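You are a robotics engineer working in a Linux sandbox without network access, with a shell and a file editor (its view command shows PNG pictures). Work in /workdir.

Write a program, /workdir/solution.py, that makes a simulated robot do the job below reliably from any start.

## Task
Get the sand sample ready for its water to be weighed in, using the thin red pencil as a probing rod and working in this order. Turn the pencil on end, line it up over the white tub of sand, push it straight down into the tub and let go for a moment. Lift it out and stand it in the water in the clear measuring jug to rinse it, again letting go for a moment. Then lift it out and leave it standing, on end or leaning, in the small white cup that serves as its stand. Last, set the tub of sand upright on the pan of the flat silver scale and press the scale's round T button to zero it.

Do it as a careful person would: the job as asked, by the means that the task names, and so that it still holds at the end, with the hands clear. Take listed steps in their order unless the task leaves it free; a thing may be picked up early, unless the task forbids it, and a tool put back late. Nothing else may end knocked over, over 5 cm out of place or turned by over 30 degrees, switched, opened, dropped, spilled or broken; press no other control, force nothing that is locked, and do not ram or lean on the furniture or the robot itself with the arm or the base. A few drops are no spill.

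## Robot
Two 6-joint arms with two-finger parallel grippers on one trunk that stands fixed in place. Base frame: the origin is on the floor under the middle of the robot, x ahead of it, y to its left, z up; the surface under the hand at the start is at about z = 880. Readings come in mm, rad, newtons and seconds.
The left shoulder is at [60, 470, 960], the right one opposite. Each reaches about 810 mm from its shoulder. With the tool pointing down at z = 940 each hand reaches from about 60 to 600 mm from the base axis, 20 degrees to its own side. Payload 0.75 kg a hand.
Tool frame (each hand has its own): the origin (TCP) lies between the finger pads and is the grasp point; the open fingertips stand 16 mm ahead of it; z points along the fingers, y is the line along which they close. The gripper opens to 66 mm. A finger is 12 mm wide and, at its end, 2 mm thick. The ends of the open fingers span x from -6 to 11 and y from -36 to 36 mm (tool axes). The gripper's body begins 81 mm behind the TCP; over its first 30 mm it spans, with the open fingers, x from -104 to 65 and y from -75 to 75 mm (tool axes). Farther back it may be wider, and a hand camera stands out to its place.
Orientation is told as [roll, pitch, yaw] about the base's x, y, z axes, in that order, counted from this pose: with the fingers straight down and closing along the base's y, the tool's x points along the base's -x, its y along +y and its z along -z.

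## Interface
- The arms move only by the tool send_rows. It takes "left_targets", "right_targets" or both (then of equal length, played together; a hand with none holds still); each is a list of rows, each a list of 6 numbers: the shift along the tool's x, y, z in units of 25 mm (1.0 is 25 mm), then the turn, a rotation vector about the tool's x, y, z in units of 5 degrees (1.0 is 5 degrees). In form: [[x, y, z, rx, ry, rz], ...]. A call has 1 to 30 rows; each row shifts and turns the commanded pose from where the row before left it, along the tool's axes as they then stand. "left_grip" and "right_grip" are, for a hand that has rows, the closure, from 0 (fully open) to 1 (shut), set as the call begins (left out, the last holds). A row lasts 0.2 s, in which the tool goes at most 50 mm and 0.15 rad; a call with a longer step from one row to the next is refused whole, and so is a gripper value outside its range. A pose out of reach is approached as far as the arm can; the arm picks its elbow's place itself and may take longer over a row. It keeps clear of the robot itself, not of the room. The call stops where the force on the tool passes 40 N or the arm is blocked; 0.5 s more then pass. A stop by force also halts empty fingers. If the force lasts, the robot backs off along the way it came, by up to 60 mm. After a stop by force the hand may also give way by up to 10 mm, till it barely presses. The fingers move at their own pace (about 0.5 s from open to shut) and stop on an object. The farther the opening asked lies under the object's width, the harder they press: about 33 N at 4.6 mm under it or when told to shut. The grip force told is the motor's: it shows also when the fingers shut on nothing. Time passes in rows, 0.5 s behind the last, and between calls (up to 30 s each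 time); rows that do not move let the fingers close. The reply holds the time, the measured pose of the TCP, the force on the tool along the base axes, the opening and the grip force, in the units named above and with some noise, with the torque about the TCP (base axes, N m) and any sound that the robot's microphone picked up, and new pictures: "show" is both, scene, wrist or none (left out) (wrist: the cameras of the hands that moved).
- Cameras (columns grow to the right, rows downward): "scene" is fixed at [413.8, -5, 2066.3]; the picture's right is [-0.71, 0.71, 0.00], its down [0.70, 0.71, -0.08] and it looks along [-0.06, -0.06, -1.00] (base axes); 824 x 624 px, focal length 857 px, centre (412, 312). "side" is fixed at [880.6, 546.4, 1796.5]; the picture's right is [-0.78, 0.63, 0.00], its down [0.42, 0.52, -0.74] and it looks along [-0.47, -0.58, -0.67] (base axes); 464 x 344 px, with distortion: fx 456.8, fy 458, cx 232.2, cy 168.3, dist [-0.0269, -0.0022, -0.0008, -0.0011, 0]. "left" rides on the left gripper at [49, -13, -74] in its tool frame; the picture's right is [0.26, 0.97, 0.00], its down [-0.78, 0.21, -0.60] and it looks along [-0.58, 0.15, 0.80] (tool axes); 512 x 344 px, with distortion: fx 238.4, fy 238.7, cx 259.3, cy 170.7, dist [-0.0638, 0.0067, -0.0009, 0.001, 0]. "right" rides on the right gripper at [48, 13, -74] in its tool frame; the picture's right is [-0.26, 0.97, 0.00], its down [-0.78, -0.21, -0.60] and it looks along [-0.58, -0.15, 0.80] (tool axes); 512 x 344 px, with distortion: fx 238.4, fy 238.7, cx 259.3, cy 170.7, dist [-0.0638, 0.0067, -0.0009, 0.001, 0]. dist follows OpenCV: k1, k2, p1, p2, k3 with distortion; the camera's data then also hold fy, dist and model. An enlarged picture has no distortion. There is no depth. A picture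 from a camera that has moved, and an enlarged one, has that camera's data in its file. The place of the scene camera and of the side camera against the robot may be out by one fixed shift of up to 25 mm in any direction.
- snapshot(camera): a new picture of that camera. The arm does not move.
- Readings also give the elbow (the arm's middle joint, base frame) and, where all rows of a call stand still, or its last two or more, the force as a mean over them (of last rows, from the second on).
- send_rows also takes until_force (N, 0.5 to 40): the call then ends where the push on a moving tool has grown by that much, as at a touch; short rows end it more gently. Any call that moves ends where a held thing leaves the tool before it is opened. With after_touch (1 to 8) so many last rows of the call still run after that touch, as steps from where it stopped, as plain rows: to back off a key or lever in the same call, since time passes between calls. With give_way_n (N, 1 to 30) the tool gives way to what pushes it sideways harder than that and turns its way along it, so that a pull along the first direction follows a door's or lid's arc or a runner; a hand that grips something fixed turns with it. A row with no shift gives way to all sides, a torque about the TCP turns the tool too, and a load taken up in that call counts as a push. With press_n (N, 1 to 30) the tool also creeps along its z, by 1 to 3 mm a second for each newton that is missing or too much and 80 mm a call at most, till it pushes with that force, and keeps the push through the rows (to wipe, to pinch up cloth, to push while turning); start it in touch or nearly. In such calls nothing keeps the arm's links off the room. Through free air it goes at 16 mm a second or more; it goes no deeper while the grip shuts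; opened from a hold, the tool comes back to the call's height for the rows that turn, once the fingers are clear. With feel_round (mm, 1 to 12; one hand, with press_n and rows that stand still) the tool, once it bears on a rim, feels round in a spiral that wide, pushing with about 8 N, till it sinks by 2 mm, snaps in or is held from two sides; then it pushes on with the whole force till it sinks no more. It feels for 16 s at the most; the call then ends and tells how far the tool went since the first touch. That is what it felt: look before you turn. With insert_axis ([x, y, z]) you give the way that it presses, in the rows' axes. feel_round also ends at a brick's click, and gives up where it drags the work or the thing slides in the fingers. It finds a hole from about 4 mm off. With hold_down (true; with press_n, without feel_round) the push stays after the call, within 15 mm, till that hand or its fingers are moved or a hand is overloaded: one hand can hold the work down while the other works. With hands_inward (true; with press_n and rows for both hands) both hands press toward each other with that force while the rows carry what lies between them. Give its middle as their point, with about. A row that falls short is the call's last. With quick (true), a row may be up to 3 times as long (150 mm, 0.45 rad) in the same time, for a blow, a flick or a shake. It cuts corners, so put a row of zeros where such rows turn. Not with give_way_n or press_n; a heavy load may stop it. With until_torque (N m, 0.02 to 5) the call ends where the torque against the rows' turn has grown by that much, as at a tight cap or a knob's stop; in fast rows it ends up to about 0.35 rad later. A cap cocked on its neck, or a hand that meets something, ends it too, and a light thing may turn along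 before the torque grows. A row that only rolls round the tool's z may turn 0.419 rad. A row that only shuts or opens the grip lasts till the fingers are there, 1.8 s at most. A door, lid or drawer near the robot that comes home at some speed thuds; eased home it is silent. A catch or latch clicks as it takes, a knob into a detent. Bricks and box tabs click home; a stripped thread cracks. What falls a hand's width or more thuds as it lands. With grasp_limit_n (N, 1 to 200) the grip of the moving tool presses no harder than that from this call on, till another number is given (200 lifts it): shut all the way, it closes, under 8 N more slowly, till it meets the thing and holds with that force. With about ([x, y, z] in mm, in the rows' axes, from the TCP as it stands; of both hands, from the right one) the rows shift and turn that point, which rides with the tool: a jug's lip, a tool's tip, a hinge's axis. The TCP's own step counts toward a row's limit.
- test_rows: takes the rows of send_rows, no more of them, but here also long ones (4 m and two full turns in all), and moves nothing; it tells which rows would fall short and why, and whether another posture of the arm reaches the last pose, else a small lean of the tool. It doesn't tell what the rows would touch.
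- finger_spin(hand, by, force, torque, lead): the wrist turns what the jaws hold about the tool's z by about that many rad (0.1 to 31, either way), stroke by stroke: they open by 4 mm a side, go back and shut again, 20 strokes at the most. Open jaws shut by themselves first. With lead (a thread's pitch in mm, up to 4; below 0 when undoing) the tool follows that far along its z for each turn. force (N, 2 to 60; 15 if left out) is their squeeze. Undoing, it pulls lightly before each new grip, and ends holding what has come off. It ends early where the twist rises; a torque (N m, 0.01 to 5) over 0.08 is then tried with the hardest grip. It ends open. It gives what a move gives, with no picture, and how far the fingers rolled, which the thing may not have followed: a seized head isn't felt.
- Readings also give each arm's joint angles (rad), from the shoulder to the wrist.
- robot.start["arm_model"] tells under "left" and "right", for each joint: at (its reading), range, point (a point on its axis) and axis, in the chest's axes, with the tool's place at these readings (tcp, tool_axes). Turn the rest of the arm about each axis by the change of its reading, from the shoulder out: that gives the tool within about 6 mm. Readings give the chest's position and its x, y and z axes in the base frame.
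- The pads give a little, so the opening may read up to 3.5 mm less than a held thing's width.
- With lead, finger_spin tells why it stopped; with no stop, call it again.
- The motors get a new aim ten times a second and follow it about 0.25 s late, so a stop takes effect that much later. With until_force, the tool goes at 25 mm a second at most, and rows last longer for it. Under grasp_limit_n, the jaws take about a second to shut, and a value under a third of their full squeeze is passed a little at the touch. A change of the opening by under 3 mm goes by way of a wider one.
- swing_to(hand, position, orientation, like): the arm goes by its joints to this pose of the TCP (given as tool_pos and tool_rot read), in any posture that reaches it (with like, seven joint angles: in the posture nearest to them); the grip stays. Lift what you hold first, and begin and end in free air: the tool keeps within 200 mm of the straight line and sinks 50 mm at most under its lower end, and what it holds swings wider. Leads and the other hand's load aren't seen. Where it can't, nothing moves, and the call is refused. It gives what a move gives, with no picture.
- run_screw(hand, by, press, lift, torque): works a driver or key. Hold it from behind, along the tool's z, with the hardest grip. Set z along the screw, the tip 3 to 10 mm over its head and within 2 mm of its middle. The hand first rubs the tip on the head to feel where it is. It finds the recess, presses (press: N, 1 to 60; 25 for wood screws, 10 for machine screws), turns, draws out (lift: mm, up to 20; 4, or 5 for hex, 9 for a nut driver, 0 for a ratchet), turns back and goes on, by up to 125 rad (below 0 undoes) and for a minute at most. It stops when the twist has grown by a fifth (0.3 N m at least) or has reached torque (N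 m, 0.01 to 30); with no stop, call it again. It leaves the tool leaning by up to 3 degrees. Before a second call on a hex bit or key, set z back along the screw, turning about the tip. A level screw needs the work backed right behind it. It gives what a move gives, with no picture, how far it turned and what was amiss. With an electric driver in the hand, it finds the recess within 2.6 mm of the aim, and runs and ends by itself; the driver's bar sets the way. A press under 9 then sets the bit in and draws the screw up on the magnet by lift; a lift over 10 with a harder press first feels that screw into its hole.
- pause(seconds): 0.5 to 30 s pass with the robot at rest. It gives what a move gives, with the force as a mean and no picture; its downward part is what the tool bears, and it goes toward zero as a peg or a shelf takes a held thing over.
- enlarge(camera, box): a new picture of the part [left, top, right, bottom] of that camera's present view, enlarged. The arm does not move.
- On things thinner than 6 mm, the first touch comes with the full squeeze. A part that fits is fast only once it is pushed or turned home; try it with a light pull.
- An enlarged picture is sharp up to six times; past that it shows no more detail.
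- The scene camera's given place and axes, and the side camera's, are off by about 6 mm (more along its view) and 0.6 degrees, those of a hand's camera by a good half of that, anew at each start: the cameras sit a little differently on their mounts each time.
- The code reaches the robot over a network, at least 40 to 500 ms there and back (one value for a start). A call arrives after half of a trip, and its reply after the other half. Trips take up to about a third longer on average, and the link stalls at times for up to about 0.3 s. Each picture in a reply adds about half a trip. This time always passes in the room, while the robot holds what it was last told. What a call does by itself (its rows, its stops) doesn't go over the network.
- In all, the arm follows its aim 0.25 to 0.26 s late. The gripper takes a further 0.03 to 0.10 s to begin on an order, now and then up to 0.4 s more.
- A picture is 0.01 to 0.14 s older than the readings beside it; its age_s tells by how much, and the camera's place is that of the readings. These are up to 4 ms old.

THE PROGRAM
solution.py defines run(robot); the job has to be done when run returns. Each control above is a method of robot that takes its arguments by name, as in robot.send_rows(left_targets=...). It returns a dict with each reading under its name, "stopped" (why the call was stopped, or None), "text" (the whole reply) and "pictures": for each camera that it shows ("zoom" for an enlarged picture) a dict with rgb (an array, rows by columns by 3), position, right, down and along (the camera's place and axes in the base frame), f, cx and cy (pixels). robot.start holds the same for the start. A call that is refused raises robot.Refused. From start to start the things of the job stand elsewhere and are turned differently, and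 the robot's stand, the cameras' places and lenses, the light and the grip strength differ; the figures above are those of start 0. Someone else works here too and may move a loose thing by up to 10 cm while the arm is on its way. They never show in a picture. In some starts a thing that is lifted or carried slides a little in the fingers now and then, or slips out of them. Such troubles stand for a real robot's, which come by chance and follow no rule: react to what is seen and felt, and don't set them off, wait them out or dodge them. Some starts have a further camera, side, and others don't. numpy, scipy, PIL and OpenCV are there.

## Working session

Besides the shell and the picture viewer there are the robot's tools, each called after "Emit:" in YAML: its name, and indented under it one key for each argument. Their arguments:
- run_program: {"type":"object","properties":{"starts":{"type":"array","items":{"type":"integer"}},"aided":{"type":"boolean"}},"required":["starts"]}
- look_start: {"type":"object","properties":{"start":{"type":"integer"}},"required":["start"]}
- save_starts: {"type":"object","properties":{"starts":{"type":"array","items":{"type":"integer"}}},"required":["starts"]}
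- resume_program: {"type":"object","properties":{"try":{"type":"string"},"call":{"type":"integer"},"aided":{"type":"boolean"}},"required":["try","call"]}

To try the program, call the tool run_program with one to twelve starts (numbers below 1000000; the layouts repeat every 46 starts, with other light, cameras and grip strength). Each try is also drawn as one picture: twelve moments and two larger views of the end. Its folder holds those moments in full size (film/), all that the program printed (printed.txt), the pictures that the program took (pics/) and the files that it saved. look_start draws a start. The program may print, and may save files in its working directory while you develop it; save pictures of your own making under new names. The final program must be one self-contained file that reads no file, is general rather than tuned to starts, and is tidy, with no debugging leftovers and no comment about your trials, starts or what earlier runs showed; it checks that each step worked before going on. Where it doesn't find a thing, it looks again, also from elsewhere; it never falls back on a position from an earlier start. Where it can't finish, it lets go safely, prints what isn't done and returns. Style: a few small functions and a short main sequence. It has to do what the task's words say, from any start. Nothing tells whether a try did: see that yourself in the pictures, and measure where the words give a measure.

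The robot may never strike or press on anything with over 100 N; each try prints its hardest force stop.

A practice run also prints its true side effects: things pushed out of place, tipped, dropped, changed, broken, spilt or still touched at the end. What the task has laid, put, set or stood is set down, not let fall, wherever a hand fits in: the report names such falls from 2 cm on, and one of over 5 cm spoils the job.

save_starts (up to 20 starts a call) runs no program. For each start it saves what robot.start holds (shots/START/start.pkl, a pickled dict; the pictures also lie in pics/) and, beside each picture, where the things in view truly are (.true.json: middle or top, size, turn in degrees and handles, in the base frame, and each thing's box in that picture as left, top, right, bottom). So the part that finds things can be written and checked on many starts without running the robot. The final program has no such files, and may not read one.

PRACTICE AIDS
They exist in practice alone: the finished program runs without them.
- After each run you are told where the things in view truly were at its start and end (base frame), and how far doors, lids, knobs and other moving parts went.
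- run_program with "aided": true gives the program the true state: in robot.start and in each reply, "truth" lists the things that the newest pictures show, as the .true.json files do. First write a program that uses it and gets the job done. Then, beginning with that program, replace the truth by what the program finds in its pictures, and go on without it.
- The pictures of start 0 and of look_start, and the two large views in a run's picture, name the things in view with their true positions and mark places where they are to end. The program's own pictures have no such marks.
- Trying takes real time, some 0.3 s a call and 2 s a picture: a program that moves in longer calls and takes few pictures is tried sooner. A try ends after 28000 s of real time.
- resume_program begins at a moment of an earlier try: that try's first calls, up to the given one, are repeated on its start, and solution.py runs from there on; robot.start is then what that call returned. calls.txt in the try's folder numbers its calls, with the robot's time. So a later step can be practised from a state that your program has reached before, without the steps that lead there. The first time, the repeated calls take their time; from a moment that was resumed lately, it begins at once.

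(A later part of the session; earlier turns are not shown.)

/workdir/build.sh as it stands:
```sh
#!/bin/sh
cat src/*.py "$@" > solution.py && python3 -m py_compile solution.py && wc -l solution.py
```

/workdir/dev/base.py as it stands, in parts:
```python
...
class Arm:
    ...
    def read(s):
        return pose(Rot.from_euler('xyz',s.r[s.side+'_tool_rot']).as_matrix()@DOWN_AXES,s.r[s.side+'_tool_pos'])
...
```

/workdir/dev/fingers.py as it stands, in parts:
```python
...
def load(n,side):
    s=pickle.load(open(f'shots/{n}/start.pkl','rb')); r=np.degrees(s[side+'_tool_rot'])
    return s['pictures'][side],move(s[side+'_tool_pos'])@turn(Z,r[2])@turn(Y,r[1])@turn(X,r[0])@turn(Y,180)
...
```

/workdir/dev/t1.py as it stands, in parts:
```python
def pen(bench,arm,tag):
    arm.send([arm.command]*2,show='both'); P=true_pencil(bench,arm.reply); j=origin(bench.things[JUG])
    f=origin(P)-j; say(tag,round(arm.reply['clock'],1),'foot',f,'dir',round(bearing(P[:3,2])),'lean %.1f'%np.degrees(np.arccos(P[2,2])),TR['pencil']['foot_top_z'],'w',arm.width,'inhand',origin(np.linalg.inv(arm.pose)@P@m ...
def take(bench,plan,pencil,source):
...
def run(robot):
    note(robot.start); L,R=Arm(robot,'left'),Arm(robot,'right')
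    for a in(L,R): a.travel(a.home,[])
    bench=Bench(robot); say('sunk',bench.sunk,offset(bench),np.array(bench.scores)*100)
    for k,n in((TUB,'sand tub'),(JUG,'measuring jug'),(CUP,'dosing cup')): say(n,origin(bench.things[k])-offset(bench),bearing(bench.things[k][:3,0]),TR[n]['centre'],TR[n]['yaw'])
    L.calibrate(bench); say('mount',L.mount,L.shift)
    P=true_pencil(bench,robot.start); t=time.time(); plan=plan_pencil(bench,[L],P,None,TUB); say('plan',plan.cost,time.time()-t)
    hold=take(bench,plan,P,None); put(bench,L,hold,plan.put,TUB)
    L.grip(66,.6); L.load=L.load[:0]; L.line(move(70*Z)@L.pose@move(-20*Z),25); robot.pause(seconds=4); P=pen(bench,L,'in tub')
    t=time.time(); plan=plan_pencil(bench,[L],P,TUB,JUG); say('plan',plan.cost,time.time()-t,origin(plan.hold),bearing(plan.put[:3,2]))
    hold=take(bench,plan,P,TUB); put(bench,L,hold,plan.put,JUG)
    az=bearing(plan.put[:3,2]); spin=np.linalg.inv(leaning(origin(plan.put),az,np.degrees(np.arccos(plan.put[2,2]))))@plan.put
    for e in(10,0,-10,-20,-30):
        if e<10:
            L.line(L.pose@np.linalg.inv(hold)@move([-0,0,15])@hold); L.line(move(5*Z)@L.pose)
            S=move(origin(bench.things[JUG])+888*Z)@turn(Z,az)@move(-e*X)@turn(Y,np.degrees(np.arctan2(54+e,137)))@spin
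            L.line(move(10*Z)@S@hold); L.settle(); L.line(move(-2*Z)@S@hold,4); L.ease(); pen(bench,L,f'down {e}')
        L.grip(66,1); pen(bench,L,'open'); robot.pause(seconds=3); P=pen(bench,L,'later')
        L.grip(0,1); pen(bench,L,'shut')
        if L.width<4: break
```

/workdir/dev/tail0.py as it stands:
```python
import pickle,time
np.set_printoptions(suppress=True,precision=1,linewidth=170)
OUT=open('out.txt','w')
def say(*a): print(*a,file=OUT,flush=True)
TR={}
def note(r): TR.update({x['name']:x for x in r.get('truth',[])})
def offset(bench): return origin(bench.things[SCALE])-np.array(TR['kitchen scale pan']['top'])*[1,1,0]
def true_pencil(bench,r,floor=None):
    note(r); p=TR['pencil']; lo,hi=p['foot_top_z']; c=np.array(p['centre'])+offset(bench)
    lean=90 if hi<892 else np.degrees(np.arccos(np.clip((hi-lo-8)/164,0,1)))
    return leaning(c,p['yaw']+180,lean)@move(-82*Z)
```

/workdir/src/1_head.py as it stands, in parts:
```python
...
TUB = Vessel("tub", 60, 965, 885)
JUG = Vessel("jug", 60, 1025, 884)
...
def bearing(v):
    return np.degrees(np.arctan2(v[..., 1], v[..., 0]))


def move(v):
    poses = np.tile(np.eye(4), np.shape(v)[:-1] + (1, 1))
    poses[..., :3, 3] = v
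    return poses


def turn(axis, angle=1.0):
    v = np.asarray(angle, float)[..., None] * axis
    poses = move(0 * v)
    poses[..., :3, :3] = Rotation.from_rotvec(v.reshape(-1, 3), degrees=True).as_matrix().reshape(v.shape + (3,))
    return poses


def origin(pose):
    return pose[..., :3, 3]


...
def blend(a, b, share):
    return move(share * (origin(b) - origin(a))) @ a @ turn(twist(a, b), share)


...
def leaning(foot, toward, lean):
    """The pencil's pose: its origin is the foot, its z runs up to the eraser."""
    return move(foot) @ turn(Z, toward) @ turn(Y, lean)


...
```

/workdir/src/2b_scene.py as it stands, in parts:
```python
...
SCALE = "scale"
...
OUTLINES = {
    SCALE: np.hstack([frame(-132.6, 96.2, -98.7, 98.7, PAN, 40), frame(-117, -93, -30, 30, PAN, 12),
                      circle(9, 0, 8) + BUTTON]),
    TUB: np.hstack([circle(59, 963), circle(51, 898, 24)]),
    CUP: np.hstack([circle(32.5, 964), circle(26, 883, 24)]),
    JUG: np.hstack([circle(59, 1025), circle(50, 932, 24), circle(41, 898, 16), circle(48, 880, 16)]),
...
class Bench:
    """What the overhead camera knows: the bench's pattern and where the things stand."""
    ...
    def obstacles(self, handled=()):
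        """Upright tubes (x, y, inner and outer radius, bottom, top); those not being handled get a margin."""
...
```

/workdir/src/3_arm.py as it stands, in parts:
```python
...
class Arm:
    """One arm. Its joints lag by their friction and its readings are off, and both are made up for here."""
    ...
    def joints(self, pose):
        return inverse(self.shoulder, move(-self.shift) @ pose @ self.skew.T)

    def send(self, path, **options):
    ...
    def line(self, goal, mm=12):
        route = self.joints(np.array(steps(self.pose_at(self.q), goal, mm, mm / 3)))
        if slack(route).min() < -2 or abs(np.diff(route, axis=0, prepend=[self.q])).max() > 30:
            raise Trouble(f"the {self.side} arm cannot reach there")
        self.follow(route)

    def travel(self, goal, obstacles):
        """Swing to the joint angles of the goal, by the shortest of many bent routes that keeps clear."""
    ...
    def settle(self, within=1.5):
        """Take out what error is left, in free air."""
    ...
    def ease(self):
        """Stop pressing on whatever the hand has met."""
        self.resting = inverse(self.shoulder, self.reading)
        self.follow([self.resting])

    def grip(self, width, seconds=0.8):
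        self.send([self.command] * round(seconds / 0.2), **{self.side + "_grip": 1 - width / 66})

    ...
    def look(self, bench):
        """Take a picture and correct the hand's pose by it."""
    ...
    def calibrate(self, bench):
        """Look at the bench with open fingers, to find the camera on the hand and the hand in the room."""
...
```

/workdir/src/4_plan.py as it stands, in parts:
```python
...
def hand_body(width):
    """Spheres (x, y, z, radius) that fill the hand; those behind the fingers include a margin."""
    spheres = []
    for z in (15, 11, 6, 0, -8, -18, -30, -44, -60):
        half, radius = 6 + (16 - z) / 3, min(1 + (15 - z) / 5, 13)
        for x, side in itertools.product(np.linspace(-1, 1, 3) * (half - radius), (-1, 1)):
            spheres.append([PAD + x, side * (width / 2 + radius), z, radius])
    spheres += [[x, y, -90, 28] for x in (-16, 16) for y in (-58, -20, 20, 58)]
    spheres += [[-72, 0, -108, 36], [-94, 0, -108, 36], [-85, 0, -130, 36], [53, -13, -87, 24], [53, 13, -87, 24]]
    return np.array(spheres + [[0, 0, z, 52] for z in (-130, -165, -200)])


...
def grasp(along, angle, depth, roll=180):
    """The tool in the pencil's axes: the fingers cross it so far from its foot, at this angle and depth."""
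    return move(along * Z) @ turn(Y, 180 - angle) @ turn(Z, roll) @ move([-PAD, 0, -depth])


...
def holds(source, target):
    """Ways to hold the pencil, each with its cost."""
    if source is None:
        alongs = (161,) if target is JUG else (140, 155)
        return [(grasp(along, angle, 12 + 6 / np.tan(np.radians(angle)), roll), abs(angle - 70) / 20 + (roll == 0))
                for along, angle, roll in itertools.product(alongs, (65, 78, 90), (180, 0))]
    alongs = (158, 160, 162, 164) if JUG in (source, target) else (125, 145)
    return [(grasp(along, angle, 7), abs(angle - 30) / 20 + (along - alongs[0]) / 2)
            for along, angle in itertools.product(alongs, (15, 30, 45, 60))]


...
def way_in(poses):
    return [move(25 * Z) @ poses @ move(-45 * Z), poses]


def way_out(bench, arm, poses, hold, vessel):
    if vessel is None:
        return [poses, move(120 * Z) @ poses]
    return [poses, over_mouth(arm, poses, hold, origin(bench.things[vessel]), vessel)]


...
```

View /workdir/dev/a.png

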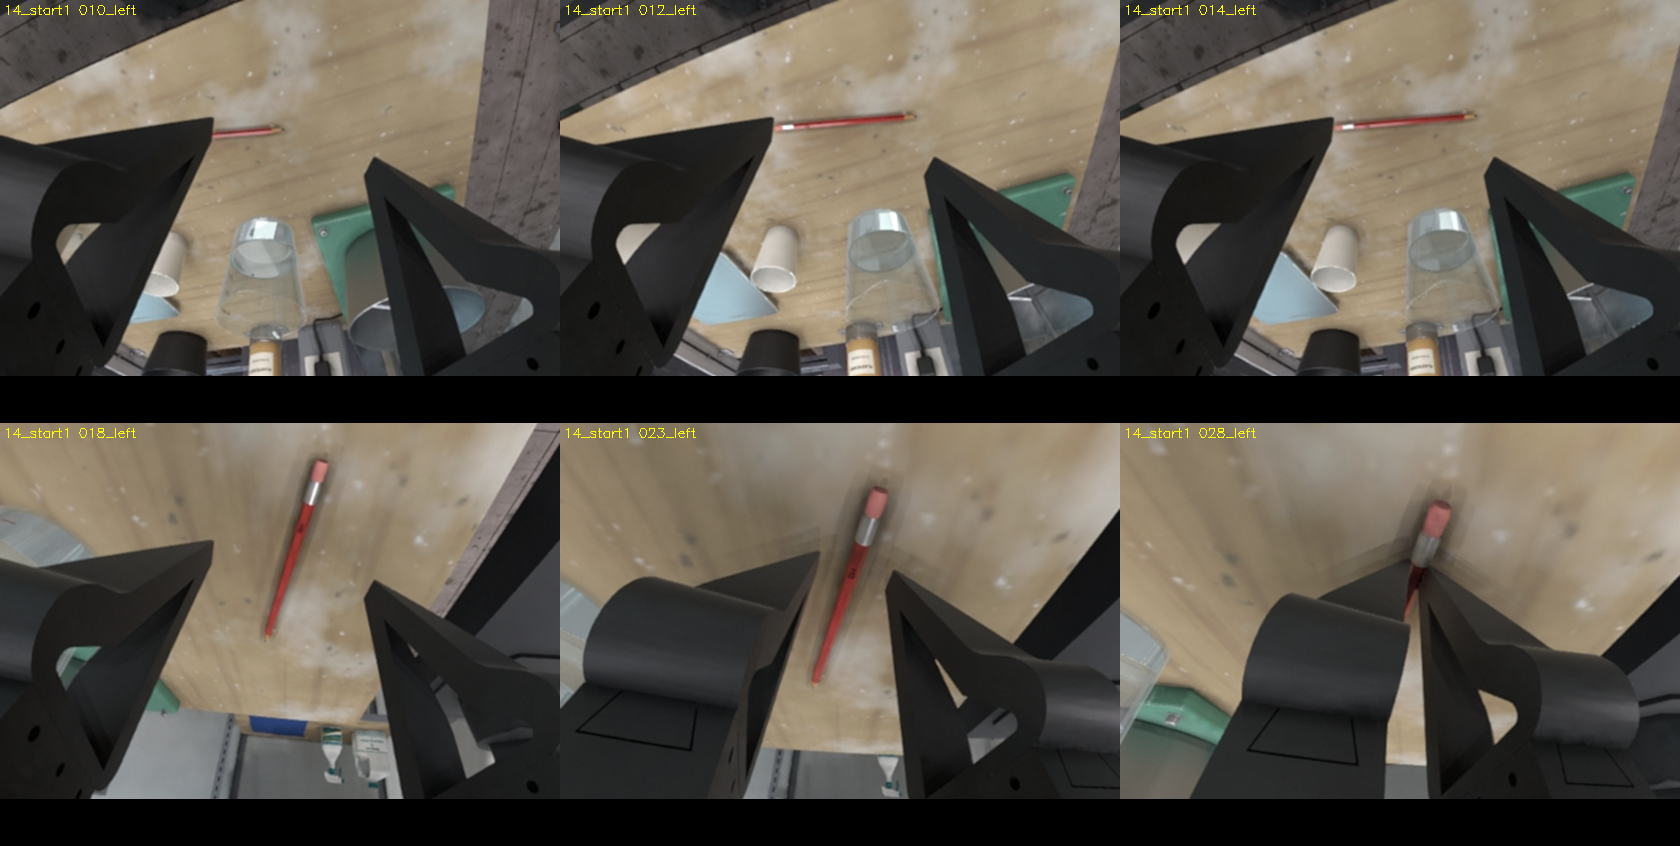

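View /workdir/runs/014_start1/film.png

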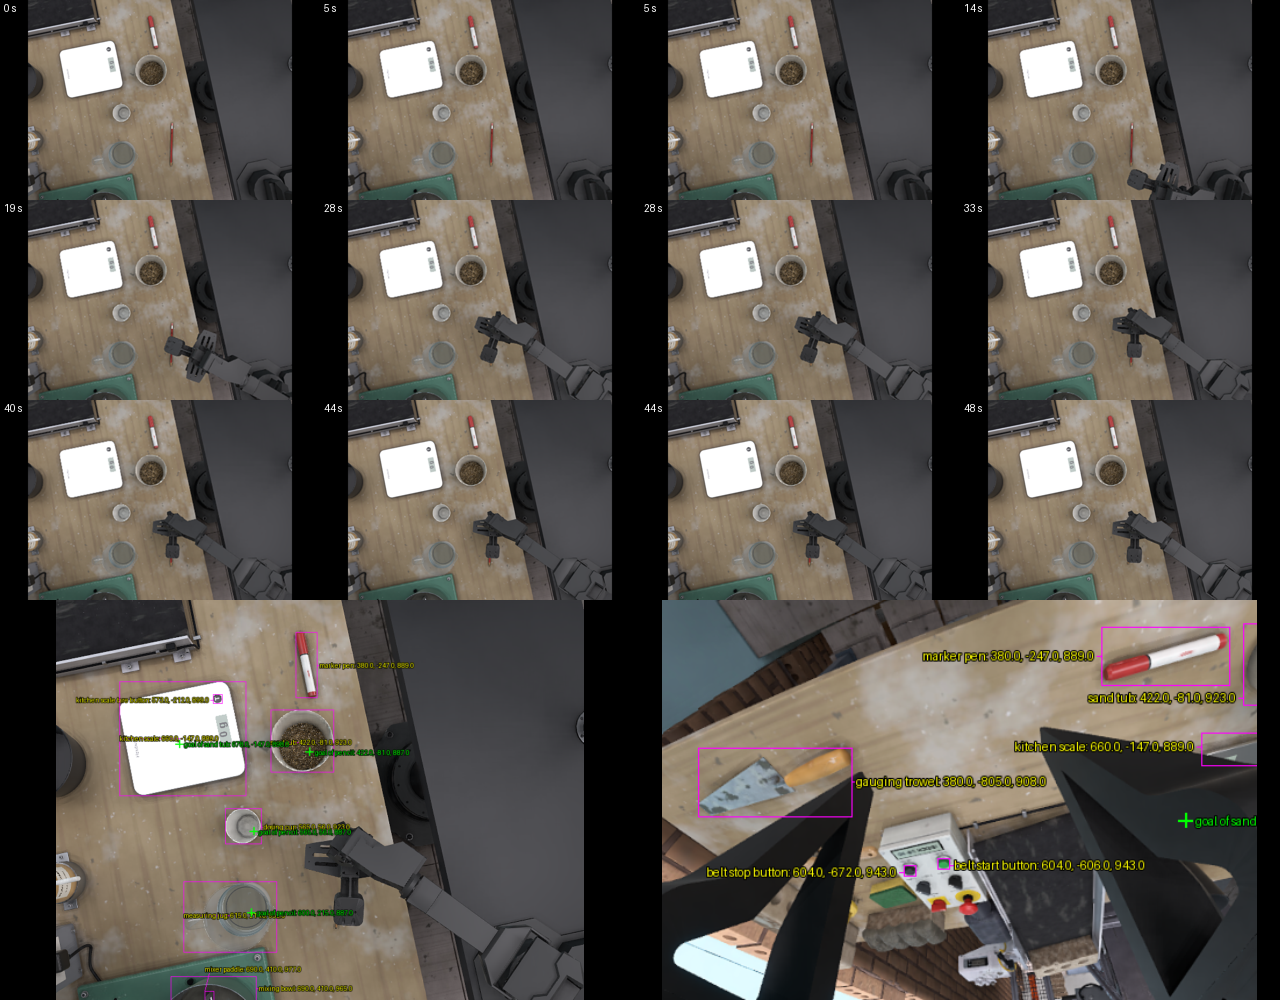

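```bash
cd /workdir; cat > dev/t2.py <<'E'
def run(robot):
    note(robot.start); L,R=Arm(robot,'left'),Arm(robot,'right')
    for a in(L,R): a.travel(a.home,[])
    bench=Bench(robot); L.calibrate(bench); say('mount',L.mount,L.shift); arm=L
    P=true_pencil(bench,robot.start); first=True
    for along,angle,press,ease in[(140,65,5,1),(140,65,9,0),(140,78,5,1),(140,90,5,1),(120,78,9,0),(120,65,5,1),(140,78,9,0),(140,90,9,0)]:
        hold=grasp(along,angle,12+6/np.tan(np.radians(angle))); pick=P@turn(Z,bearing(-P[2,:2]))@hold; before,_=way_in(pick)
        try:
            arm.travel(arm.joints(before),bench.obstacles()); arm.grip(30,.2); arm.line(blend(before,pick,.7)); arm.settle()
            if first: arm.look(bench); first=False
            arm.line(move(-press*Z)@pick,5); f=arm.reply['left_wrist_force']
            if ease: arm.ease()
            m=origin(arm.pose)-origin(pick); arm.grip(0); w=[arm.width]; m2=origin(arm.pose)-origin(pick); base=arm.pose
            say('try',along,angle,press,ease,'miss',m,m2,f,arm.reply['left_wrist_force'],arm.reply['left_grip_force'])
            for h in(25,60,120):
                arm.line(move(h*Z)@base); w.append(arm.width)
            robot.pause(seconds=3); arm.send([arm.command],show='both'); w.append(arm.width); Q=true_pencil(bench,arm.reply)
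            say('   held',w,TR['pencil']['foot_top_z'],origin(arm.pose)[2]-origin(base)[2])
            arm.line(move(1*Z)@base); 
        except Trouble as e: say('   ',e,w)
        arm.grip(40); arm.line(move(60*Z)@arm.pose,25); arm.send([arm.command]*3,show='both'); P=true_pencil(bench,arm.reply)
E
LC_ALL=C ./build.sh dev/tail0.py dev/t2.py
```

```text
603 solution.py
```

Emit:
run_program:
  starts: [1,47,93]
  aided: true

```text
start 1: the program ran to its end; ended at 204 s after 115 calls; force stops 4, the hardest at 40 N; side effects: none; picture: runs/015_start1/film.png
truly, at the start (base frame, mm): pencil middle [401.0, 220.0, 884.0], turned 76.0 degrees; sand tub middle [422.0, -81.0, 923.0], turned -57.0 degrees; measuring jug middle [615.0, 214.0, 952.0], turned -4.0 degrees; dosing cup middle [565.0, 56.0, 923.0], turned 68.0 degrees; kitchen scale pan top [678.0, -147.0, 898.0], turned -90.0 degrees; kitchen scale tare button middle [573.0, -212.0, 899.0], slid to -0.0 (shut 0.0, open 2.0); mixer switch middle [616.0, 410.0, 1157.0], turned to -60.0 degrees (shut -60.0, open 60.0); marker pen middle [380.0, -247.0, 889.0], turned -90.0 degrees; gauging trowel middle [380.0, -805.0, 908.0], turned -90.0 degrees; belt start button middle [604.0, -606.0, 943.0], slid to -0.0 (shut 0.0, open 4.0); belt stop button middle [604.0, -672.0, 943.0], slid to -0.0 (shut 0.0, open 4.0); mixer paddle middle [690.0, 410.0, 977.0], turned to -0.0 degrees (shut 0.0, open 360.0); mixing bowl middle [690.0, 410.0, 965.0], turned -90.0 degrees; belt direction switch middle [667.0, -606.0, 944.0], turned to -35.0 degrees (shut -35.0, open 35.0)
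truly, at the end (base frame, mm): pencil middle [421.0, 205.0, 884.0], turned 71.0 degrees; sand tub middle [422.0, -81.0, 923.0], turned -57.0 degrees; measuring jug middle [615.0, 214.0, 952.0], turned -4.0 degrees; dosing cup middle [565.0, 56.0, 923.0], turned 68.0 degrees; kitchen scale pan top [678.0, -147.0, 898.0], turned -90.0 degrees; kitchen scale tare button middle [573.0, -212.0, 899.0], slid to -0.0 (shut 0.0, open 2.0); marker pen middle [380.0, -247.0, 889.0], turned -90.0 degrees; mixing bowl middle [690.0, 410.0, 965.0], turned -90.0 degrees; mixer paddle middle [690.0, 410.0, 977.0], turned to -0.0 degrees (shut 0.0, open 360.0); mixer switch middle [616.0, 410.0, 1157.0], turned to -60.0 degrees (shut -60.0, open 60.0); gauging trowel middle [380.0, -805.0, 908.0], turned -90.0 degrees; kitchen scale middle [660.0, -147.0, 889.0], turned -90.0 degrees; belt start button middle [604.0, -606.0, 943.0], slid to -0.0 (shut 0.0, open 4.0); belt stop button middle [604.0, -672.0, 943.0], slid to -0.0 (shut 0.0, open 4.0)
truly, parts that move: kitchen scale tare button slides from 0 (shut) to 2 (open) mm: -0 at the start, -0 to -0 on the way, -0 at the end; mixer switch turns from -60 (shut) to 60 (open) degrees: -60 at the start, -60 to -60 on the way, -60 at the end; belt start button slides from 0 (shut) to 4 (open) mm: -0 at the start, -0 to -0 on the way, -0 at the end; belt stop button slides from 0 (shut) to 4 (open) mm: -0 at the start, -0 to -0 on the way, -0 at the end; mixer paddle turns from 0 (shut) to 360 (open) degrees: -0 at the start, -0 to -0 on the way, -0 at the end; belt direction switch turns from -35 (shut) to 35 (open) degrees: -35 at the start, -35 to -35 on the way, -35 at the end; mixer head slides from 0 (shut) to 170 (open) mm: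 0 at the start, 0 to 0 on the way, 0 at the end

start 47: the program ran to its end; ended at 223 s after 135 calls; force stops 1, the hardest at 40 N; side effects: none; picture: runs/015_start47/film.png
truly, at the start (base frame, mm): pencil middle [401.0, 220.0, 884.0], turned 76.0 degrees; sand tub middle [422.0, -81.0, 923.0], turned -57.0 degrees; measuring jug middle [615.0, 214.0, 952.0], turned -4.0 degrees; dosing cup middle [565.0, 56.0, 923.0], turned 68.0 degrees; kitchen scale pan top [678.0, -147.0, 898.0], turned -90.0 degrees; kitchen scale tare button middle [573.0, -212.0, 899.0], slid to -0.0 (shut 0.0, open 2.0); mixer switch middle [616.0, 410.0, 1157.0], turned to -60.0 degrees (shut -60.0, open 60.0); marker pen middle [380.0, -247.0, 889.0], turned -90.0 degrees; gauging trowel middle [380.0, -805.0, 908.0], turned -90.0 degrees; belt start button middle [604.0, -606.0, 943.0], slid to -0.0 (shut 0.0, open 4.0); belt stop button middle [604.0, -672.0, 943.0], slid to -0.0 (shut 0.0, open 4.0); mixer paddle middle [690.0, 410.0, 977.0], turned to -0.0 degrees (shut 0.0, open 360.0); mixing bowl middle [690.0, 410.0, 965.0], turned -90.0 degrees; belt direction switch middle [667.0, -606.0, 944.0], turned to -35.0 degrees (shut -35.0, open 35.0)
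truly, at the end (base frame, mm): pencil middle [407.0, 219.0, 884.0], turned 75.0 degrees; sand tub middle [422.0, -81.0, 923.0], turned -57.0 degrees; measuring jug middle [615.0, 214.0, 952.0], turned -4.0 degrees; dosing cup middle [565.0, 56.0, 923.0], turned 68.0 degrees; kitchen scale pan top [678.0, -147.0, 898.0], turned -90.0 degrees; kitchen scale tare button middle [573.0, -212.0, 899.0], slid to -0.0 (shut 0.0, open 2.0); marker pen middle [380.0, -247.0, 889.0], turned -90.0 degrees; mixing bowl middle [690.0, 410.0, 965.0], turned -90.0 degrees; mixer paddle middle [690.0, 410.0, 977.0], turned to -0.0 degrees (shut 0.0, open 360.0); mixer switch middle [616.0, 410.0, 1157.0], turned to -60.0 degrees (shut -60.0, open 60.0); gauging trowel middle [380.0, -805.0, 908.0], turned -90.0 degrees; belt start button middle [604.0, -606.0, 943.0], slid to -0.0 (shut 0.0, open 4.0); kitchen scale middle [660.0, -147.0, 889.0], turned -90.0 degrees; belt stop button middle [604.0, -672.0, 943.0], slid to -0.0 (shut 0.0, open 4.0)
truly, parts that move: kitchen scale tare button slides from 0 (shut) to 2 (open) mm: -0 at the start, -0 to -0 on the way, -0 at the end; mixer switch turns from -60 (shut) to 60 (open) degrees: -60 at the start, -60 to -60 on the way, -60 at the end; belt start button slides from 0 (shut) to 4 (open) mm: -0 at the start, -0 to -0 on the way, -0 at the end; belt stop button slides from 0 (shut) to 4 (open) mm: -0 at the start, -0 to -0 on the way, -0 at the end; mixer paddle turns from 0 (shut) to 360 (open) degrees: -0 at the start, -0 to -0 on the way, -0 at the end; belt direction switch turns from -35 (shut) to 35 (open) degrees: -35 at the start, -35 to -35 on the way, -35 at the end; mixer head slides from 0 (shut) to 170 (open) mm: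 0 at the start, 0 to 0 on the way, 0 at the end

start 93: the program ran to its end; ended at 223 s after 132 calls; force stops 1, the hardest at 40 N; side effects: none; picture: runs/015_start93/film.png
truly, at the start (base frame, mm): pencil middle [401.0, 220.0, 884.0], turned 76.0 degrees; sand tub middle [422.0, -81.0, 923.0], turned -57.0 degrees; measuring jug middle [615.0, 214.0, 952.0], turned -4.0 degrees; dosing cup middle [565.0, 56.0, 923.0], turned 68.0 degrees; kitchen scale pan top [678.0, -147.0, 898.0], turned -90.0 degrees; kitchen scale tare button middle [573.0, -212.0, 899.0], slid to -0.0 (shut 0.0, open 2.0); mixer switch middle [616.0, 410.0, 1157.0], turned to -60.0 degrees (shut -60.0, open 60.0); marker pen middle [380.0, -247.0, 889.0], turned -90.0 degrees; gauging trowel middle [380.0, -805.0, 908.0], turned -90.0 degrees; belt start button middle [604.0, -606.0, 943.0], slid to -0.0 (shut 0.0, open 4.0); belt stop button middle [604.0, -672.0, 943.0], slid to -0.0 (shut 0.0, open 4.0); mixer paddle middle [690.0, 410.0, 977.0], turned to -0.0 degrees (shut 0.0, open 360.0); mixing bowl middle [690.0, 410.0, 965.0], turned -90.0 degrees; belt direction switch middle [667.0, -606.0, 944.0], turned to -35.0 degrees (shut -35.0, open 35.0)
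truly, at the end (base frame, mm): pencil middle [420.0, 210.0, 884.0], turned 74.0 degrees; sand tub middle [422.0, -81.0, 923.0], turned -57.0 degrees; measuring jug middle [615.0, 214.0, 952.0], turned -4.0 degrees; dosing cup middle [565.0, 56.0, 923.0], turned 68.0 degrees; kitchen scale pan top [678.0, -147.0, 898.0], turned -90.0 degrees; kitchen scale tare button middle [573.0, -212.0, 899.0], slid to -0.0 (shut 0.0, open 2.0); marker pen middle [380.0, -247.0, 889.0], turned -90.0 degrees; mixing bowl middle [690.0, 410.0, 965.0], turned -90.0 degrees; mixer paddle middle [690.0, 410.0, 977.0], turned to -0.0 degrees (shut 0.0, open 360.0); gauging trowel middle [380.0, -805.0, 908.0], turned -90.0 degrees; kitchen scale middle [660.0, -147.0, 889.0], turned -90.0 degrees; belt start button middle [604.0, -606.0, 943.0], slid to -0.0 (shut 0.0, open 4.0); belt stop button middle [604.0, -672.0, 943.0], slid to -0.0 (shut 0.0, open 4.0)
truly, parts that move: kitchen scale tare button slides from 0 (shut) to 2 (open) mm: -0 at the start, -0 to -0 on the way, -0 at the end; mixer switch turns from -60 (shut) to 60 (open) degrees: -60 at the start, -60 to -60 on the way, -60 at the end; belt start button slides from 0 (shut) to 4 (open) mm: -0 at the start, -0 to -0 on the way, -0 at the end; belt stop button slides from 0 (shut) to 4 (open) mm: -0 at the start, -0 to -0 on the way, -0 at the end; mixer paddle turns from 0 (shut) to 360 (open) degrees: -0 at the start, -0 to -0 on the way, -0 at the end; belt direction switch turns from -35 (shut) to 35 (open) degrees: -35 at the start, -35 to -35 on the way, -35 at the end; mixer head slides from 0 (shut) to 170 (open) mm: 0 at the start, 0 to 0 on the way, 0 at the end; second tool chest drawer slides from 0 (shut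) to 375 (open) mm: 0 at the start, 0 to 0 on the way, 0 at the end
```

```bash
cd /workdir; tail -n 30 runs/015_*/out.txt | cut -c1-220
```

```text
==> runs/015_start1/out.txt <==
mount [ 2.6 -4.3 -4. ] [  0.3 -24.5  -0.3]
try 140 65 5 1 miss [ 0.8 -2.1  1.3] [ 0.  -1.7  1. ] [9.0, -15.4, 17.5] [-5.4, 4.1, 6.5] 33.0
    the left arm stopped: stopped in row 2 (left hand): the held thing left the tool; the commanded pose is now the measured one [6.4, 6.4, 7.3]
    the left arm stopped: stopped in row 1 (left hand): the force on the tool passed its limit at 40 N (the readings are from after the stop); the commanded pose is now the measured one [6.4, 6.4, 7.3]
try 140 78 5 1 miss [ 0.8 -1.3  2.1] [ 0.6 -1.   2. ] [6.3, -11.5, 19.9] [-2.4, 0.4, 7.3] 33.0
   held [6.2, 6.2, 6.2, 6.2, 6.2] [1000.0, 1009.0] 121.0
try 140 90 5 1 miss [ 1.4 -1.3  2. ] [ 1.1 -1.5  2.1] [6.3, -5.5, 19.8] [-1.7, 1.1, 9.0] 33.7
   held [6.2, 6.2, 6.2, 6.2, 6.2] [1000.0, 1010.0] 121.30000000000007
    the left arm stopped: stopped in row 1 (left hand): the force on the tool passed its limit at 40 N (the readings are from after the stop); the commanded pose is now the measured one [6.2, 6.2, 6.2, 6.2, 6.2]
try 120 65 5 1 miss [ 1.3 -1.9  0.7] [ 1.2 -1.6  0.7] [6.4, -14.0, 18.0] [-3.2, 1.1, 8.2] 33.0
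   held [5.3, 5.2, 5.2, 5.2, 5.2] [1001.0, 1013.0] 121.5
    the left arm stopped: stopped in row 1 (left hand): the force on the tool passed its limit at 40 N (the readings are from after the stop); the commanded pose is now the measured one [5.3, 5.2, 5.2, 5.2, 5.2]
    the left arm stopped: stopped in row 1 (left hand): the force on the tool passed its limit at 40 N (the readings are from after the stop); the commanded pose is now the measured one [5.3, 5.2, 5.2, 5.2, 5.2]

==> runs/015_start47/out.txt <==
mount [ 2.1 -0.8 -2.9] [-4.3 -1.9  0.7]
try 140 65 5 1 miss [-0.5 -2.8  1. ] [-1.4 -2.5  1. ] [2.2, -8.7, 14.9] [-3.0, 3.4, 6.3] 33.0
   held [6.6, 6.6, 6.6, 6.6, 6.6] [1002.0, 1009.0] 121.70000000000005
try 140 65 9 0 miss [ 1.9 -1.4  1.2] [-2.2 -0.7  1. ] [8.3, -15.0, 19.8] [-4.5, -1.5, 16.3] 32.9
   held [6.5, 6.5, 6.5, 6.5, 6.5] [1004.0, 1011.0] 123.5
try 140 78 5 1 miss [ 0.1 -0.6  1.4] [-1.1 -0.6  1.4] [7.6, -10.8, 19.6] [-6.1, 4.5, 6.1] 32.4
   held [7.0, 7.0, 7.0, 7.0, 7.0] [1002.0, 1010.0] 122.0
try 140 90 5 1 miss [1.3 0.7 1.9] [2.3 0.6 1.8] [6.8, -6.8, 18.1] [7.4, -6.9, 10.5] 32.8
   held [6.3, 6.3, 6.2, 6.2, 6.2] [998.0, 1010.0] 120.59999999999991
    the left arm stopped: stopped in row 1 (left hand): the force on the tool passed its limit at 40 N (the readings are from after the stop); the commanded pose is now the measured one [6.3, 6.3, 6.2, 6.2, 6.2]
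try 120 65 5 1 miss [-0.9 -0.3  0.9] [-0.6  0.1  0.9] [6.9, -14.2, 17.4] [4.7, -6.2, 8.4] 33.4
   held [5.6, 5.5, 5.5, 5.5, 5.5] [1001.0, 1011.0] 121.5
try 140 78 9 0 miss [0.7 0.  1.3] [-1.2  0.2  1.4] [5.3, -7.9, 23.8] [-7.0, 3.6, 18.9] 33.1
   held [6.8, 6.8, 6.8, 6.8, 6.8] [1000.0, 1011.0] 121.0
try 140 90 9 0 miss [1.3 0.2 1.6] [1.4 0.1 1.6] [2.6, -3.9, 22.8] [4.7, -2.7, 21.2] 33.1
   held [6.6, 6.5, 6.5, 6.5, 6.5] [1000.0, 1010.0] 121.29999999999995

==> runs/015_start93/out.txt <==
mount [ 3.4 -0.7 -2.8] [-20.6  -2.2   0.4]
try 140 65 5 1 miss [ 0.8 -2.9  1.4] [ 0.3 -2.8  1.2] [8.0, -15.4, 17.0] [-7.2, 6.2, 5.4] 33.1
   held [6.4, 6.4, 6.4, 6.4, 6.4] [1004.0, 1012.0] 124.20000000000005
    the left arm stopped: stopped in row 1 (left hand): the force on the tool passed its limit at 40 N (the readings are from after the stop); the commanded pose is now the measured one [6.4, 6.4, 6.4, 6.4, 6.4]
try 140 78 5 1 miss [ 1.8 -1.8  1.5] [ 1.4 -1.5  1.5] [7.6, -9.9, 18.5] [-7.9, 8.5, 5.1] 32.9
   held [6.5, 6.5, 6.5, 6.5, 6.5] [1000.0, 1009.0] 121.10000000000002
try 140 90 5 1 miss [ 0.5 -0.5  2. ] [-1.7 -1.7  1.8] [7.7, -4.9, 19.9] [-2.5, 1.5, 8.8] 33.0
   held [6.3, 6.3, 6.3, 6.3, 6.3] [1000.0, 1008.0] 120.0
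try 120 78 9 0 miss [ 0.8 -2.4  1.4] [-0.6 -2.1  1.2] [3.1, -8.0, 25.2] [-3.8, -1.6, 21.4] 33.2
   held [6.1, 6.0, 6.0, 6.0, 6.0] [999.0, 1008.0] 120.0
try 120 65 5 1 miss [ 0.3 -2.4  1.2] [-0.8 -1.9  0.9] [8.3, -14.9, 18.8] [-7.3, 8.0, 5.8] 33.0
   held [6.1, 6.1, 6.1, 6.1, 6.1] [1003.0, 1011.0] 122.89999999999998
try 140 78 9 0 miss [-0.1 -1.5  1.5] [-2.2 -1.8  1.4] [3.3, -9.2, 23.6] [-8.5, 3.6, 18.8] 33.0
   held [6.5, 6.5, 6.5, 6.5, 6.5] [1002.0, 1011.0] 122.5
try 140 90 9 0 miss [2.1 0.1 1.9] [ 1.2 -0.9  1.9] [4.7, -4.3, 23.9] [3.5, -4.9, 23.8] 33.1
   held [6.6, 6.4, 6.4, 6.4, 6.4] [999.0, 1008.0] 119.29999999999995
```

```bash
cd /workdir
python3 - <<'E'
import re
s=open('src/4_plan.py').read()
s=s.replace("for z in (15, 11, 6, 0, -8, -18, -30, -44, -60):\n        half, radius = 6 + (16 - z) / 3, min(1 + (15 - z) / 5, 13)","for z in (17, 13, 8, 1, -8, -18, -30, -44, -60):\n        half, radius = 6 + (17 - z) / 3, min(1 + (17 - z) / 5, 13)")
s=s.replace("12 + 6 / np.tan(np.radians(angle)), roll), abs(angle - 70) / 20","14 + 5 / np.tan(np.radians(angle)), roll), abs(angle - 75) / 20")
s=s.replace("grasp(along, angle, 7)","grasp(along, angle, 9)")
open('src/4_plan.py','w').write(s)
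E
LC_ALL=C ./build.sh dev/tail0.py dev/t1.py
```

```text
619 solution.py
```

Emit:
run_program:
  starts: [47]
  aided: true

```text
start 47: the program ran to its end; ended at 114 s after 65 calls; force stops 0; side effects: none; picture: runs/016_start47/film.png
truly, at the start (base frame, mm): pencil middle [401.0, 220.0, 884.0], turned 76.0 degrees; sand tub middle [422.0, -81.0, 923.0], turned -57.0 degrees; measuring jug middle [615.0, 214.0, 952.0], turned -4.0 degrees; dosing cup middle [565.0, 56.0, 923.0], turned 68.0 degrees; kitchen scale pan top [678.0, -147.0, 898.0], turned -90.0 degrees; kitchen scale tare button middle [573.0, -212.0, 899.0], slid to -0.0 (shut 0.0, open 2.0); mixer switch middle [616.0, 410.0, 1157.0], turned to -60.0 degrees (shut -60.0, open 60.0); marker pen middle [380.0, -247.0, 889.0], turned -90.0 degrees; gauging trowel middle [380.0, -805.0, 908.0], turned -90.0 degrees; belt start button middle [604.0, -606.0, 943.0], slid to -0.0 (shut 0.0, open 4.0); belt stop button middle [604.0, -672.0, 943.0], slid to -0.0 (shut 0.0, open 4.0); mixer paddle middle [690.0, 410.0, 977.0], turned to -0.0 degrees (shut 0.0, open 360.0); mixing bowl middle [690.0, 410.0, 965.0], turned -90.0 degrees; belt direction switch middle [667.0, -606.0, 944.0], turned to -35.0 degrees (shut -35.0, open 35.0)
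truly, at the end (base frame, mm): pencil middle [600.0, 219.0, 955.0], turned -70.0 degrees; sand tub middle [422.0, -81.0, 923.0], turned -57.0 degrees; measuring jug middle [615.0, 214.0, 952.0], turned -3.0 degrees; dosing cup middle [565.0, 56.0, 923.0], turned 68.0 degrees; kitchen scale pan top [678.0, -147.0, 898.0], turned -90.0 degrees; kitchen scale tare button middle [573.0, -212.0, 899.0], slid to -0.0 (shut 0.0, open 2.0); mixer switch middle [616.0, 410.0, 1157.0], turned to -60.0 degrees (shut -60.0, open 60.0); mixer paddle middle [690.0, 410.0, 977.0], turned to -0.0 degrees (shut 0.0, open 360.0); mixing bowl middle [690.0, 410.0, 965.0], turned -90.0 degrees; mixer head middle [775.0, 410.0, 1180.0], slid to 0.0 (shut 0.0, open 170.0); marker pen middle [380.0, -247.0, 889.0], turned -90.0 degrees; mortar mixer plug middle [946.0, 230.0, 995.0], turned -90.0 degrees; mortar mixer cord middle [920.0, 270.0, 902.0]; gauging trowel middle [380.0, -805.0, 908.0], turned -90.0 degrees; plasticiser pump middle [928.0, 90.0, 1085.0], slid to -0.0 (shut 0.0, open 13.0); belt start button middle [604.0, -606.0, 943.0], slid to -0.0 (shut 0.0, open 4.0)
truly, parts that move: kitchen scale tare button slides from 0 (shut) to 2 (open) mm: -0 at the start, -0 to -0 on the way, -0 at the end; mixer switch turns from -60 (shut) to 60 (open) degrees: -60 at the start, -60 to -60 on the way, -60 at the end; belt start button slides from 0 (shut) to 4 (open) mm: -0 at the start, -0 to -0 on the way, -0 at the end; belt stop button slides from 0 (shut) to 4 (open) mm: -0 at the start, -0 to -0 on the way, -0 at the end; mixer paddle turns from 0 (shut) to 360 (open) degrees: -0 at the start, -0 to -0 on the way, -0 at the end; belt direction switch turns from -35 (shut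) to 35 (open) degrees: -35 at the start, -35 to -35 on the way, -35 at the end; mixer head slides from 0 (shut) to 170 (open) mm: 0 at the start, 0 to 0 on the way, 0 at the end; plasticiser pump slides from 0 (shut) to 13 (open) mm: -0 at the start, -0 to -0 on the way, -0 at the end
```

```bash
cd /workdir; cat runs/016_*/out.txt | cut -c1-220
```

```text
sunk -5.404723759375059 [-3.6 -2.3  0. ] [78.6 80.  81.8 80.2 54.3]
sand tub [421.5 -81.    0. ] -7.42233666777374 [422.0, -81.0, 923.0] -57.0
measuring jug [599.9 213.9   0. ] -1.0000000000000029 [615.0, 214.0, 952.0] -4.0
dosing cup [564.6  56.5   0. ] 0.1719558185247727 [565.0, 56.0, 923.0] 68.0
mount [ 2.1 -0.9 -2.7] [-4.4 -1.8  0.9]
plan 7.067904821283065 0.0351109504699707
look True [-4.5 -1.9  0.6] [ 0.8 -1.4  2.6]
look True [-4.4 -1.5  0.1] [ 0.9 -1.4  2.7]
miss [ 0.1 -0.8 -1. ]
gripped 39.5 foot [-179.5   86.   884. ] dir -103 lean 90.0 [880.0, 888.0] w 6.6 inhand [28.9 -1.9  8.4] jug [615.0, 214.0, 952.0]
lifted 43.5 foot [-181.5   87.  1001.5] dir -103 lean 89.7 [998.0, 1007.0] w 6.6 inhand [29.7 -0.7  8. ] jug [615.0, 214.0, 952.0]
look True [-7.9 -4.6 -4.3] [-0.2 -1.2  2.9]
put miss [ 0.5 -0.   0.4]
down 60.5 foot [-178.9 -291.9  888. ] dir 0 lean 0.0 [884.0, 1056.0] w 6.6 inhand [29.3 -0.4 14.5] jug [615.0, 214.0, 952.0]
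in tub 69.4 foot [-176.1 -297.5  889.5] dir 97 lean 35.8 [885.0, 1026.0] w 66.1 inhand [-85.1   3.8 -42.6] jug [615.0, 214.0, 952.0]
plan 11.098293625074607 0.07091498374938965 [ -8.1  -0.  168.6] 114.26802216857189
look True [-8.  -4.2 -3. ] [-0.4 -1.3  2.7]
look True [-8.6 -4.3 -4. ] [-0.4 -1.2  2.8]
miss [-0.7 -0.1  0.1]
gripped 82.7 foot [-174.8 -300.3  889. ] dir 96 lean 36.4 [885.0, 1025.0] w 5.7 inhand [ 3.1 -2.4  6.3] jug [615.0, 214.0, 952.0]
lifted 86.3 foot [-178.8 -298.3  986. ] dir 96 lean 36.4 [982.0, 1122.0] w 5.7 inhand [ 3.2 -2.6  6.6] jug [615.0, 214.0, 952.0]
look True [-6.6 -3.9 -0.7] [-0.  -1.2  2.9]
put miss [ 0.3 -2.1  1.5]
down 102.8 foot [  6.  -13.2 886.5] dir 114 lean 24.7 [883.0, 1040.0] w 5.7 inhand [ 3.1 -0.5  8.9] jug [615.0, 214.0, 952.0]
open 106.0 foot [ 15.5 -37.2 886.5] dir 110 lean 33.3 [882.0, 1027.0] w 65.7 inhand [-7.3 -5.7 16.4] jug [615.0, 214.0, 952.0]
later 110.8 foot [ 15.5 -37.2 886.5] dir 110 lean 33.3 [882.0, 1027.0] w 65.7 inhand [-7.3 -5.4 16. ] jug [615.0, 214.0, 952.0]
shut 114.0 foot [ 15.5 -37.2 886.5] dir 110 lean 33.3 [882.0, 1027.0] w 0.0 inhand [-7.4 -5.2 15.7] jug [615.0, 214.0, 952.0]
```

```bash
cd /workdir
cat >> dev/tail0.py <<'E'
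def keep(name,bench,arms,**k):
    strip=lambda o:{a:b for a,b in o.__dict__.items() if a not in('robot','things')}
    pickle.dump((strip(bench),{tuple(t) if t!=SCALE else t:p for t,p in bench.things.items()},[strip(a) for a in arms],k,TR),open(name,'wb'))
def restore(name,robot):
    b,things,as_,k,tr=pickle.load(open(name,'rb')); TR.update(tr); bench=Bench.__new__(Bench); bench.__dict__.update(b,robot=robot)
    bench.things={t:things[t if t==SCALE else tuple(t)] for t in OUTLINES}; arms=[]
    for d in as_: a=Arm.__new__(Arm); a.__dict__.update(d,robot=robot); arms.append(a)
    return bench,arms,k
E
python3 - <<'E'
s=open('dev/t1.py').read()
s=s[:s.index("    hold=take(bench,plan,P,TUB)")]+'''    hold=take(bench,plan,P,TUB); keep('state.pkl',bench,[L,R],hold=hold,put=plan.put); robot.pause(seconds=.5)
'''
open('dev/t1.py','w').write(s)
open('dev/t3.py','w').write(s[:s.index("def run")]+'''
def quick(bench,robot,n):
    for i in range(n):
        r=robot.snapshot(camera='scene'); P=true_pencil(bench,r); f=origin(P)-origin(bench.things[JUG])
        say('   ',round(r['clock'],1),'foot',f,'dir',round(bearing(P[:3,2])),TR['pencil']['foot_top_z'],'top',origin(P@move(164*Z))-origin(bench.things[JUG]))
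        if i>2: robot.pause(seconds=1)
def run(robot):
    bench,(L,R),k=restore('/workdir/dev/state.pkl',robot); hold,put0=k['hold'],k['put']
    az=bearing(put0[:3,2]); spin=np.linalg.inv(leaning(origin(put0),az,np.degrees(np.arccos(put0[2,2]))))@put0
    for n,e in enumerate(ES):
        S=move(origin(bench.things[JUG])+887*Z)@turn(Z,az)@move(-e*X)@turn(Y,np.degrees(np.arctan2(55+e,138)))@spin
        if n==0:
            goal,over=way_out(bench,L,put0@hold,hold,JUG); L.travel(L.joints(over),bench.obstacles()); L.settle(3); L.line(move(12*Z)@goal); L.line(move(12*Z)@S@hold); L.look(bench)
        else: L.line(move(10*Z)@L.pose)
        L.line(move(8*Z)@S@hold); L.settle(); L.line(move(-2*Z)@S@hold,4); L.ease(); pen(bench,L,f'down {e}')
        L.grip(66,.2); quick(bench,robot,7); pen(bench,L,'later')
        L.grip(0,1); pen(bench,L,'shut')
        if L.width<4: break
ES=(-36,-28,-20,-10,0)
''')
E
LC_ALL=C ./build.sh dev/tail0.py dev/t1.py
```

```text
618 solution.py
```

Emit:
run_program:
  starts: [47]
  aided: true

```text
start 47: the program ran to its end; ended at 86 s after 47 calls; force stops 0; side effects: pencil is still touched; picture: runs/017_start47/film.png
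truly, at the start (base frame, mm): pencil middle [401.0, 220.0, 884.0], turned 76.0 degrees; sand tub middle [422.0, -81.0, 923.0], turned -57.0 degrees; measuring jug middle [615.0, 214.0, 952.0], turned -4.0 degrees; dosing cup middle [565.0, 56.0, 923.0], turned 68.0 degrees; kitchen scale pan top [678.0, -147.0, 898.0], turned -90.0 degrees; kitchen scale tare button middle [573.0, -212.0, 899.0], slid to -0.0 (shut 0.0, open 2.0); mixer switch middle [616.0, 410.0, 1157.0], turned to -60.0 degrees (shut -60.0, open 60.0); marker pen middle [380.0, -247.0, 889.0], turned -90.0 degrees; gauging trowel middle [380.0, -805.0, 908.0], turned -90.0 degrees; belt start button middle [604.0, -606.0, 943.0], slid to -0.0 (shut 0.0, open 4.0); belt stop button middle [604.0, -672.0, 943.0], slid to -0.0 (shut 0.0, open 4.0); mixer paddle middle [690.0, 410.0, 977.0], turned to -0.0 degrees (shut 0.0, open 360.0); mixing bowl middle [690.0, 410.0, 965.0], turned -90.0 degrees; belt direction switch middle [667.0, -606.0, 944.0], turned to -35.0 degrees (shut -35.0, open 35.0)
truly, at the end (base frame, mm): pencil middle [421.0, -38.0, 1057.0], turned -91.0 degrees; sand tub middle [422.0, -81.0, 923.0], turned -57.0 degrees; measuring jug middle [615.0, 214.0, 952.0], turned -4.0 degrees; dosing cup middle [565.0, 56.0, 923.0], turned 68.0 degrees; kitchen scale pan top [678.0, -147.0, 898.0], turned -90.0 degrees; kitchen scale tare button middle [573.0, -212.0, 899.0], slid to -0.0 (shut 0.0, open 2.0); marker pen middle [380.0, -247.0, 889.0], turned -90.0 degrees; kitchen scale middle [660.0, -147.0, 889.0], turned -90.0 degrees; gauging trowel middle [380.0, -805.0, 908.0], turned -90.0 degrees; belt start button middle [604.0, -606.0, 943.0], slid to -0.0 (shut 0.0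, open 4.0); mixer switch middle [616.0, 410.0, 1157.0], turned to -60.0 degrees (shut -60.0, open 60.0); belt stop button middle [604.0, -672.0, 943.0], slid to -0.0 (shut 0.0, open 4.0)
truly, parts that move: kitchen scale tare button slides from 0 (shut) to 2 (open) mm: -0 at the start, -0 to -0 on the way, -0 at the end; mixer switch turns from -60 (shut) to 60 (open) degrees: -60 at the start, -60 to -60 on the way, -60 at the end; belt start button slides from 0 (shut) to 4 (open) mm: -0 at the start, -0 to -0 on the way, -0 at the end; belt stop button slides from 0 (shut) to 4 (open) mm: -0 at the start, -0 to -0 on the way, -0 at the end; mixer paddle turns from 0 (shut) to 360 (open) degrees: -0 at the start, -0 to -0 on the way, -0 at the end; belt direction switch turns from -35 (shut) to 35 (open) degrees: -35 at the start, -35 to -35 on the way, -35 at the end; mixer head slides from 0 (shut) to 170 (open) mm: 0 at the start, 0 to 0 on the way, 0 at the end
```

```bash
cd /workdir; tail -n 3 runs/017_*/out.txt | cut -c1-220; tail -n 2 runs/017*/calls.txt; cp runs/017*/state.pkl dev/; LC_ALL=C ./build.sh dev/tail0.py dev/t3.py
```

```text
miss [-0.2  0.9 -0.1]
gripped 81.3 foot [-178.7 -295.2  887. ] dir 89 lean 32.7 [883.0, 1029.0] w 6.2 inhand [ 5.5 -0.8  8.5] jug [615.0, 214.0, 952.0]
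lifted 85.0 foot [-179.7 -296.2  987. ] dir 89 lean 32.7 [983.0, 1129.0] w 6.0 inhand [ 4.8 -1.7  8. ] jug [615.0, 214.0, 952.0]
46 85.0 s send_rows
47 86.2 s pause
626 solution.py
```

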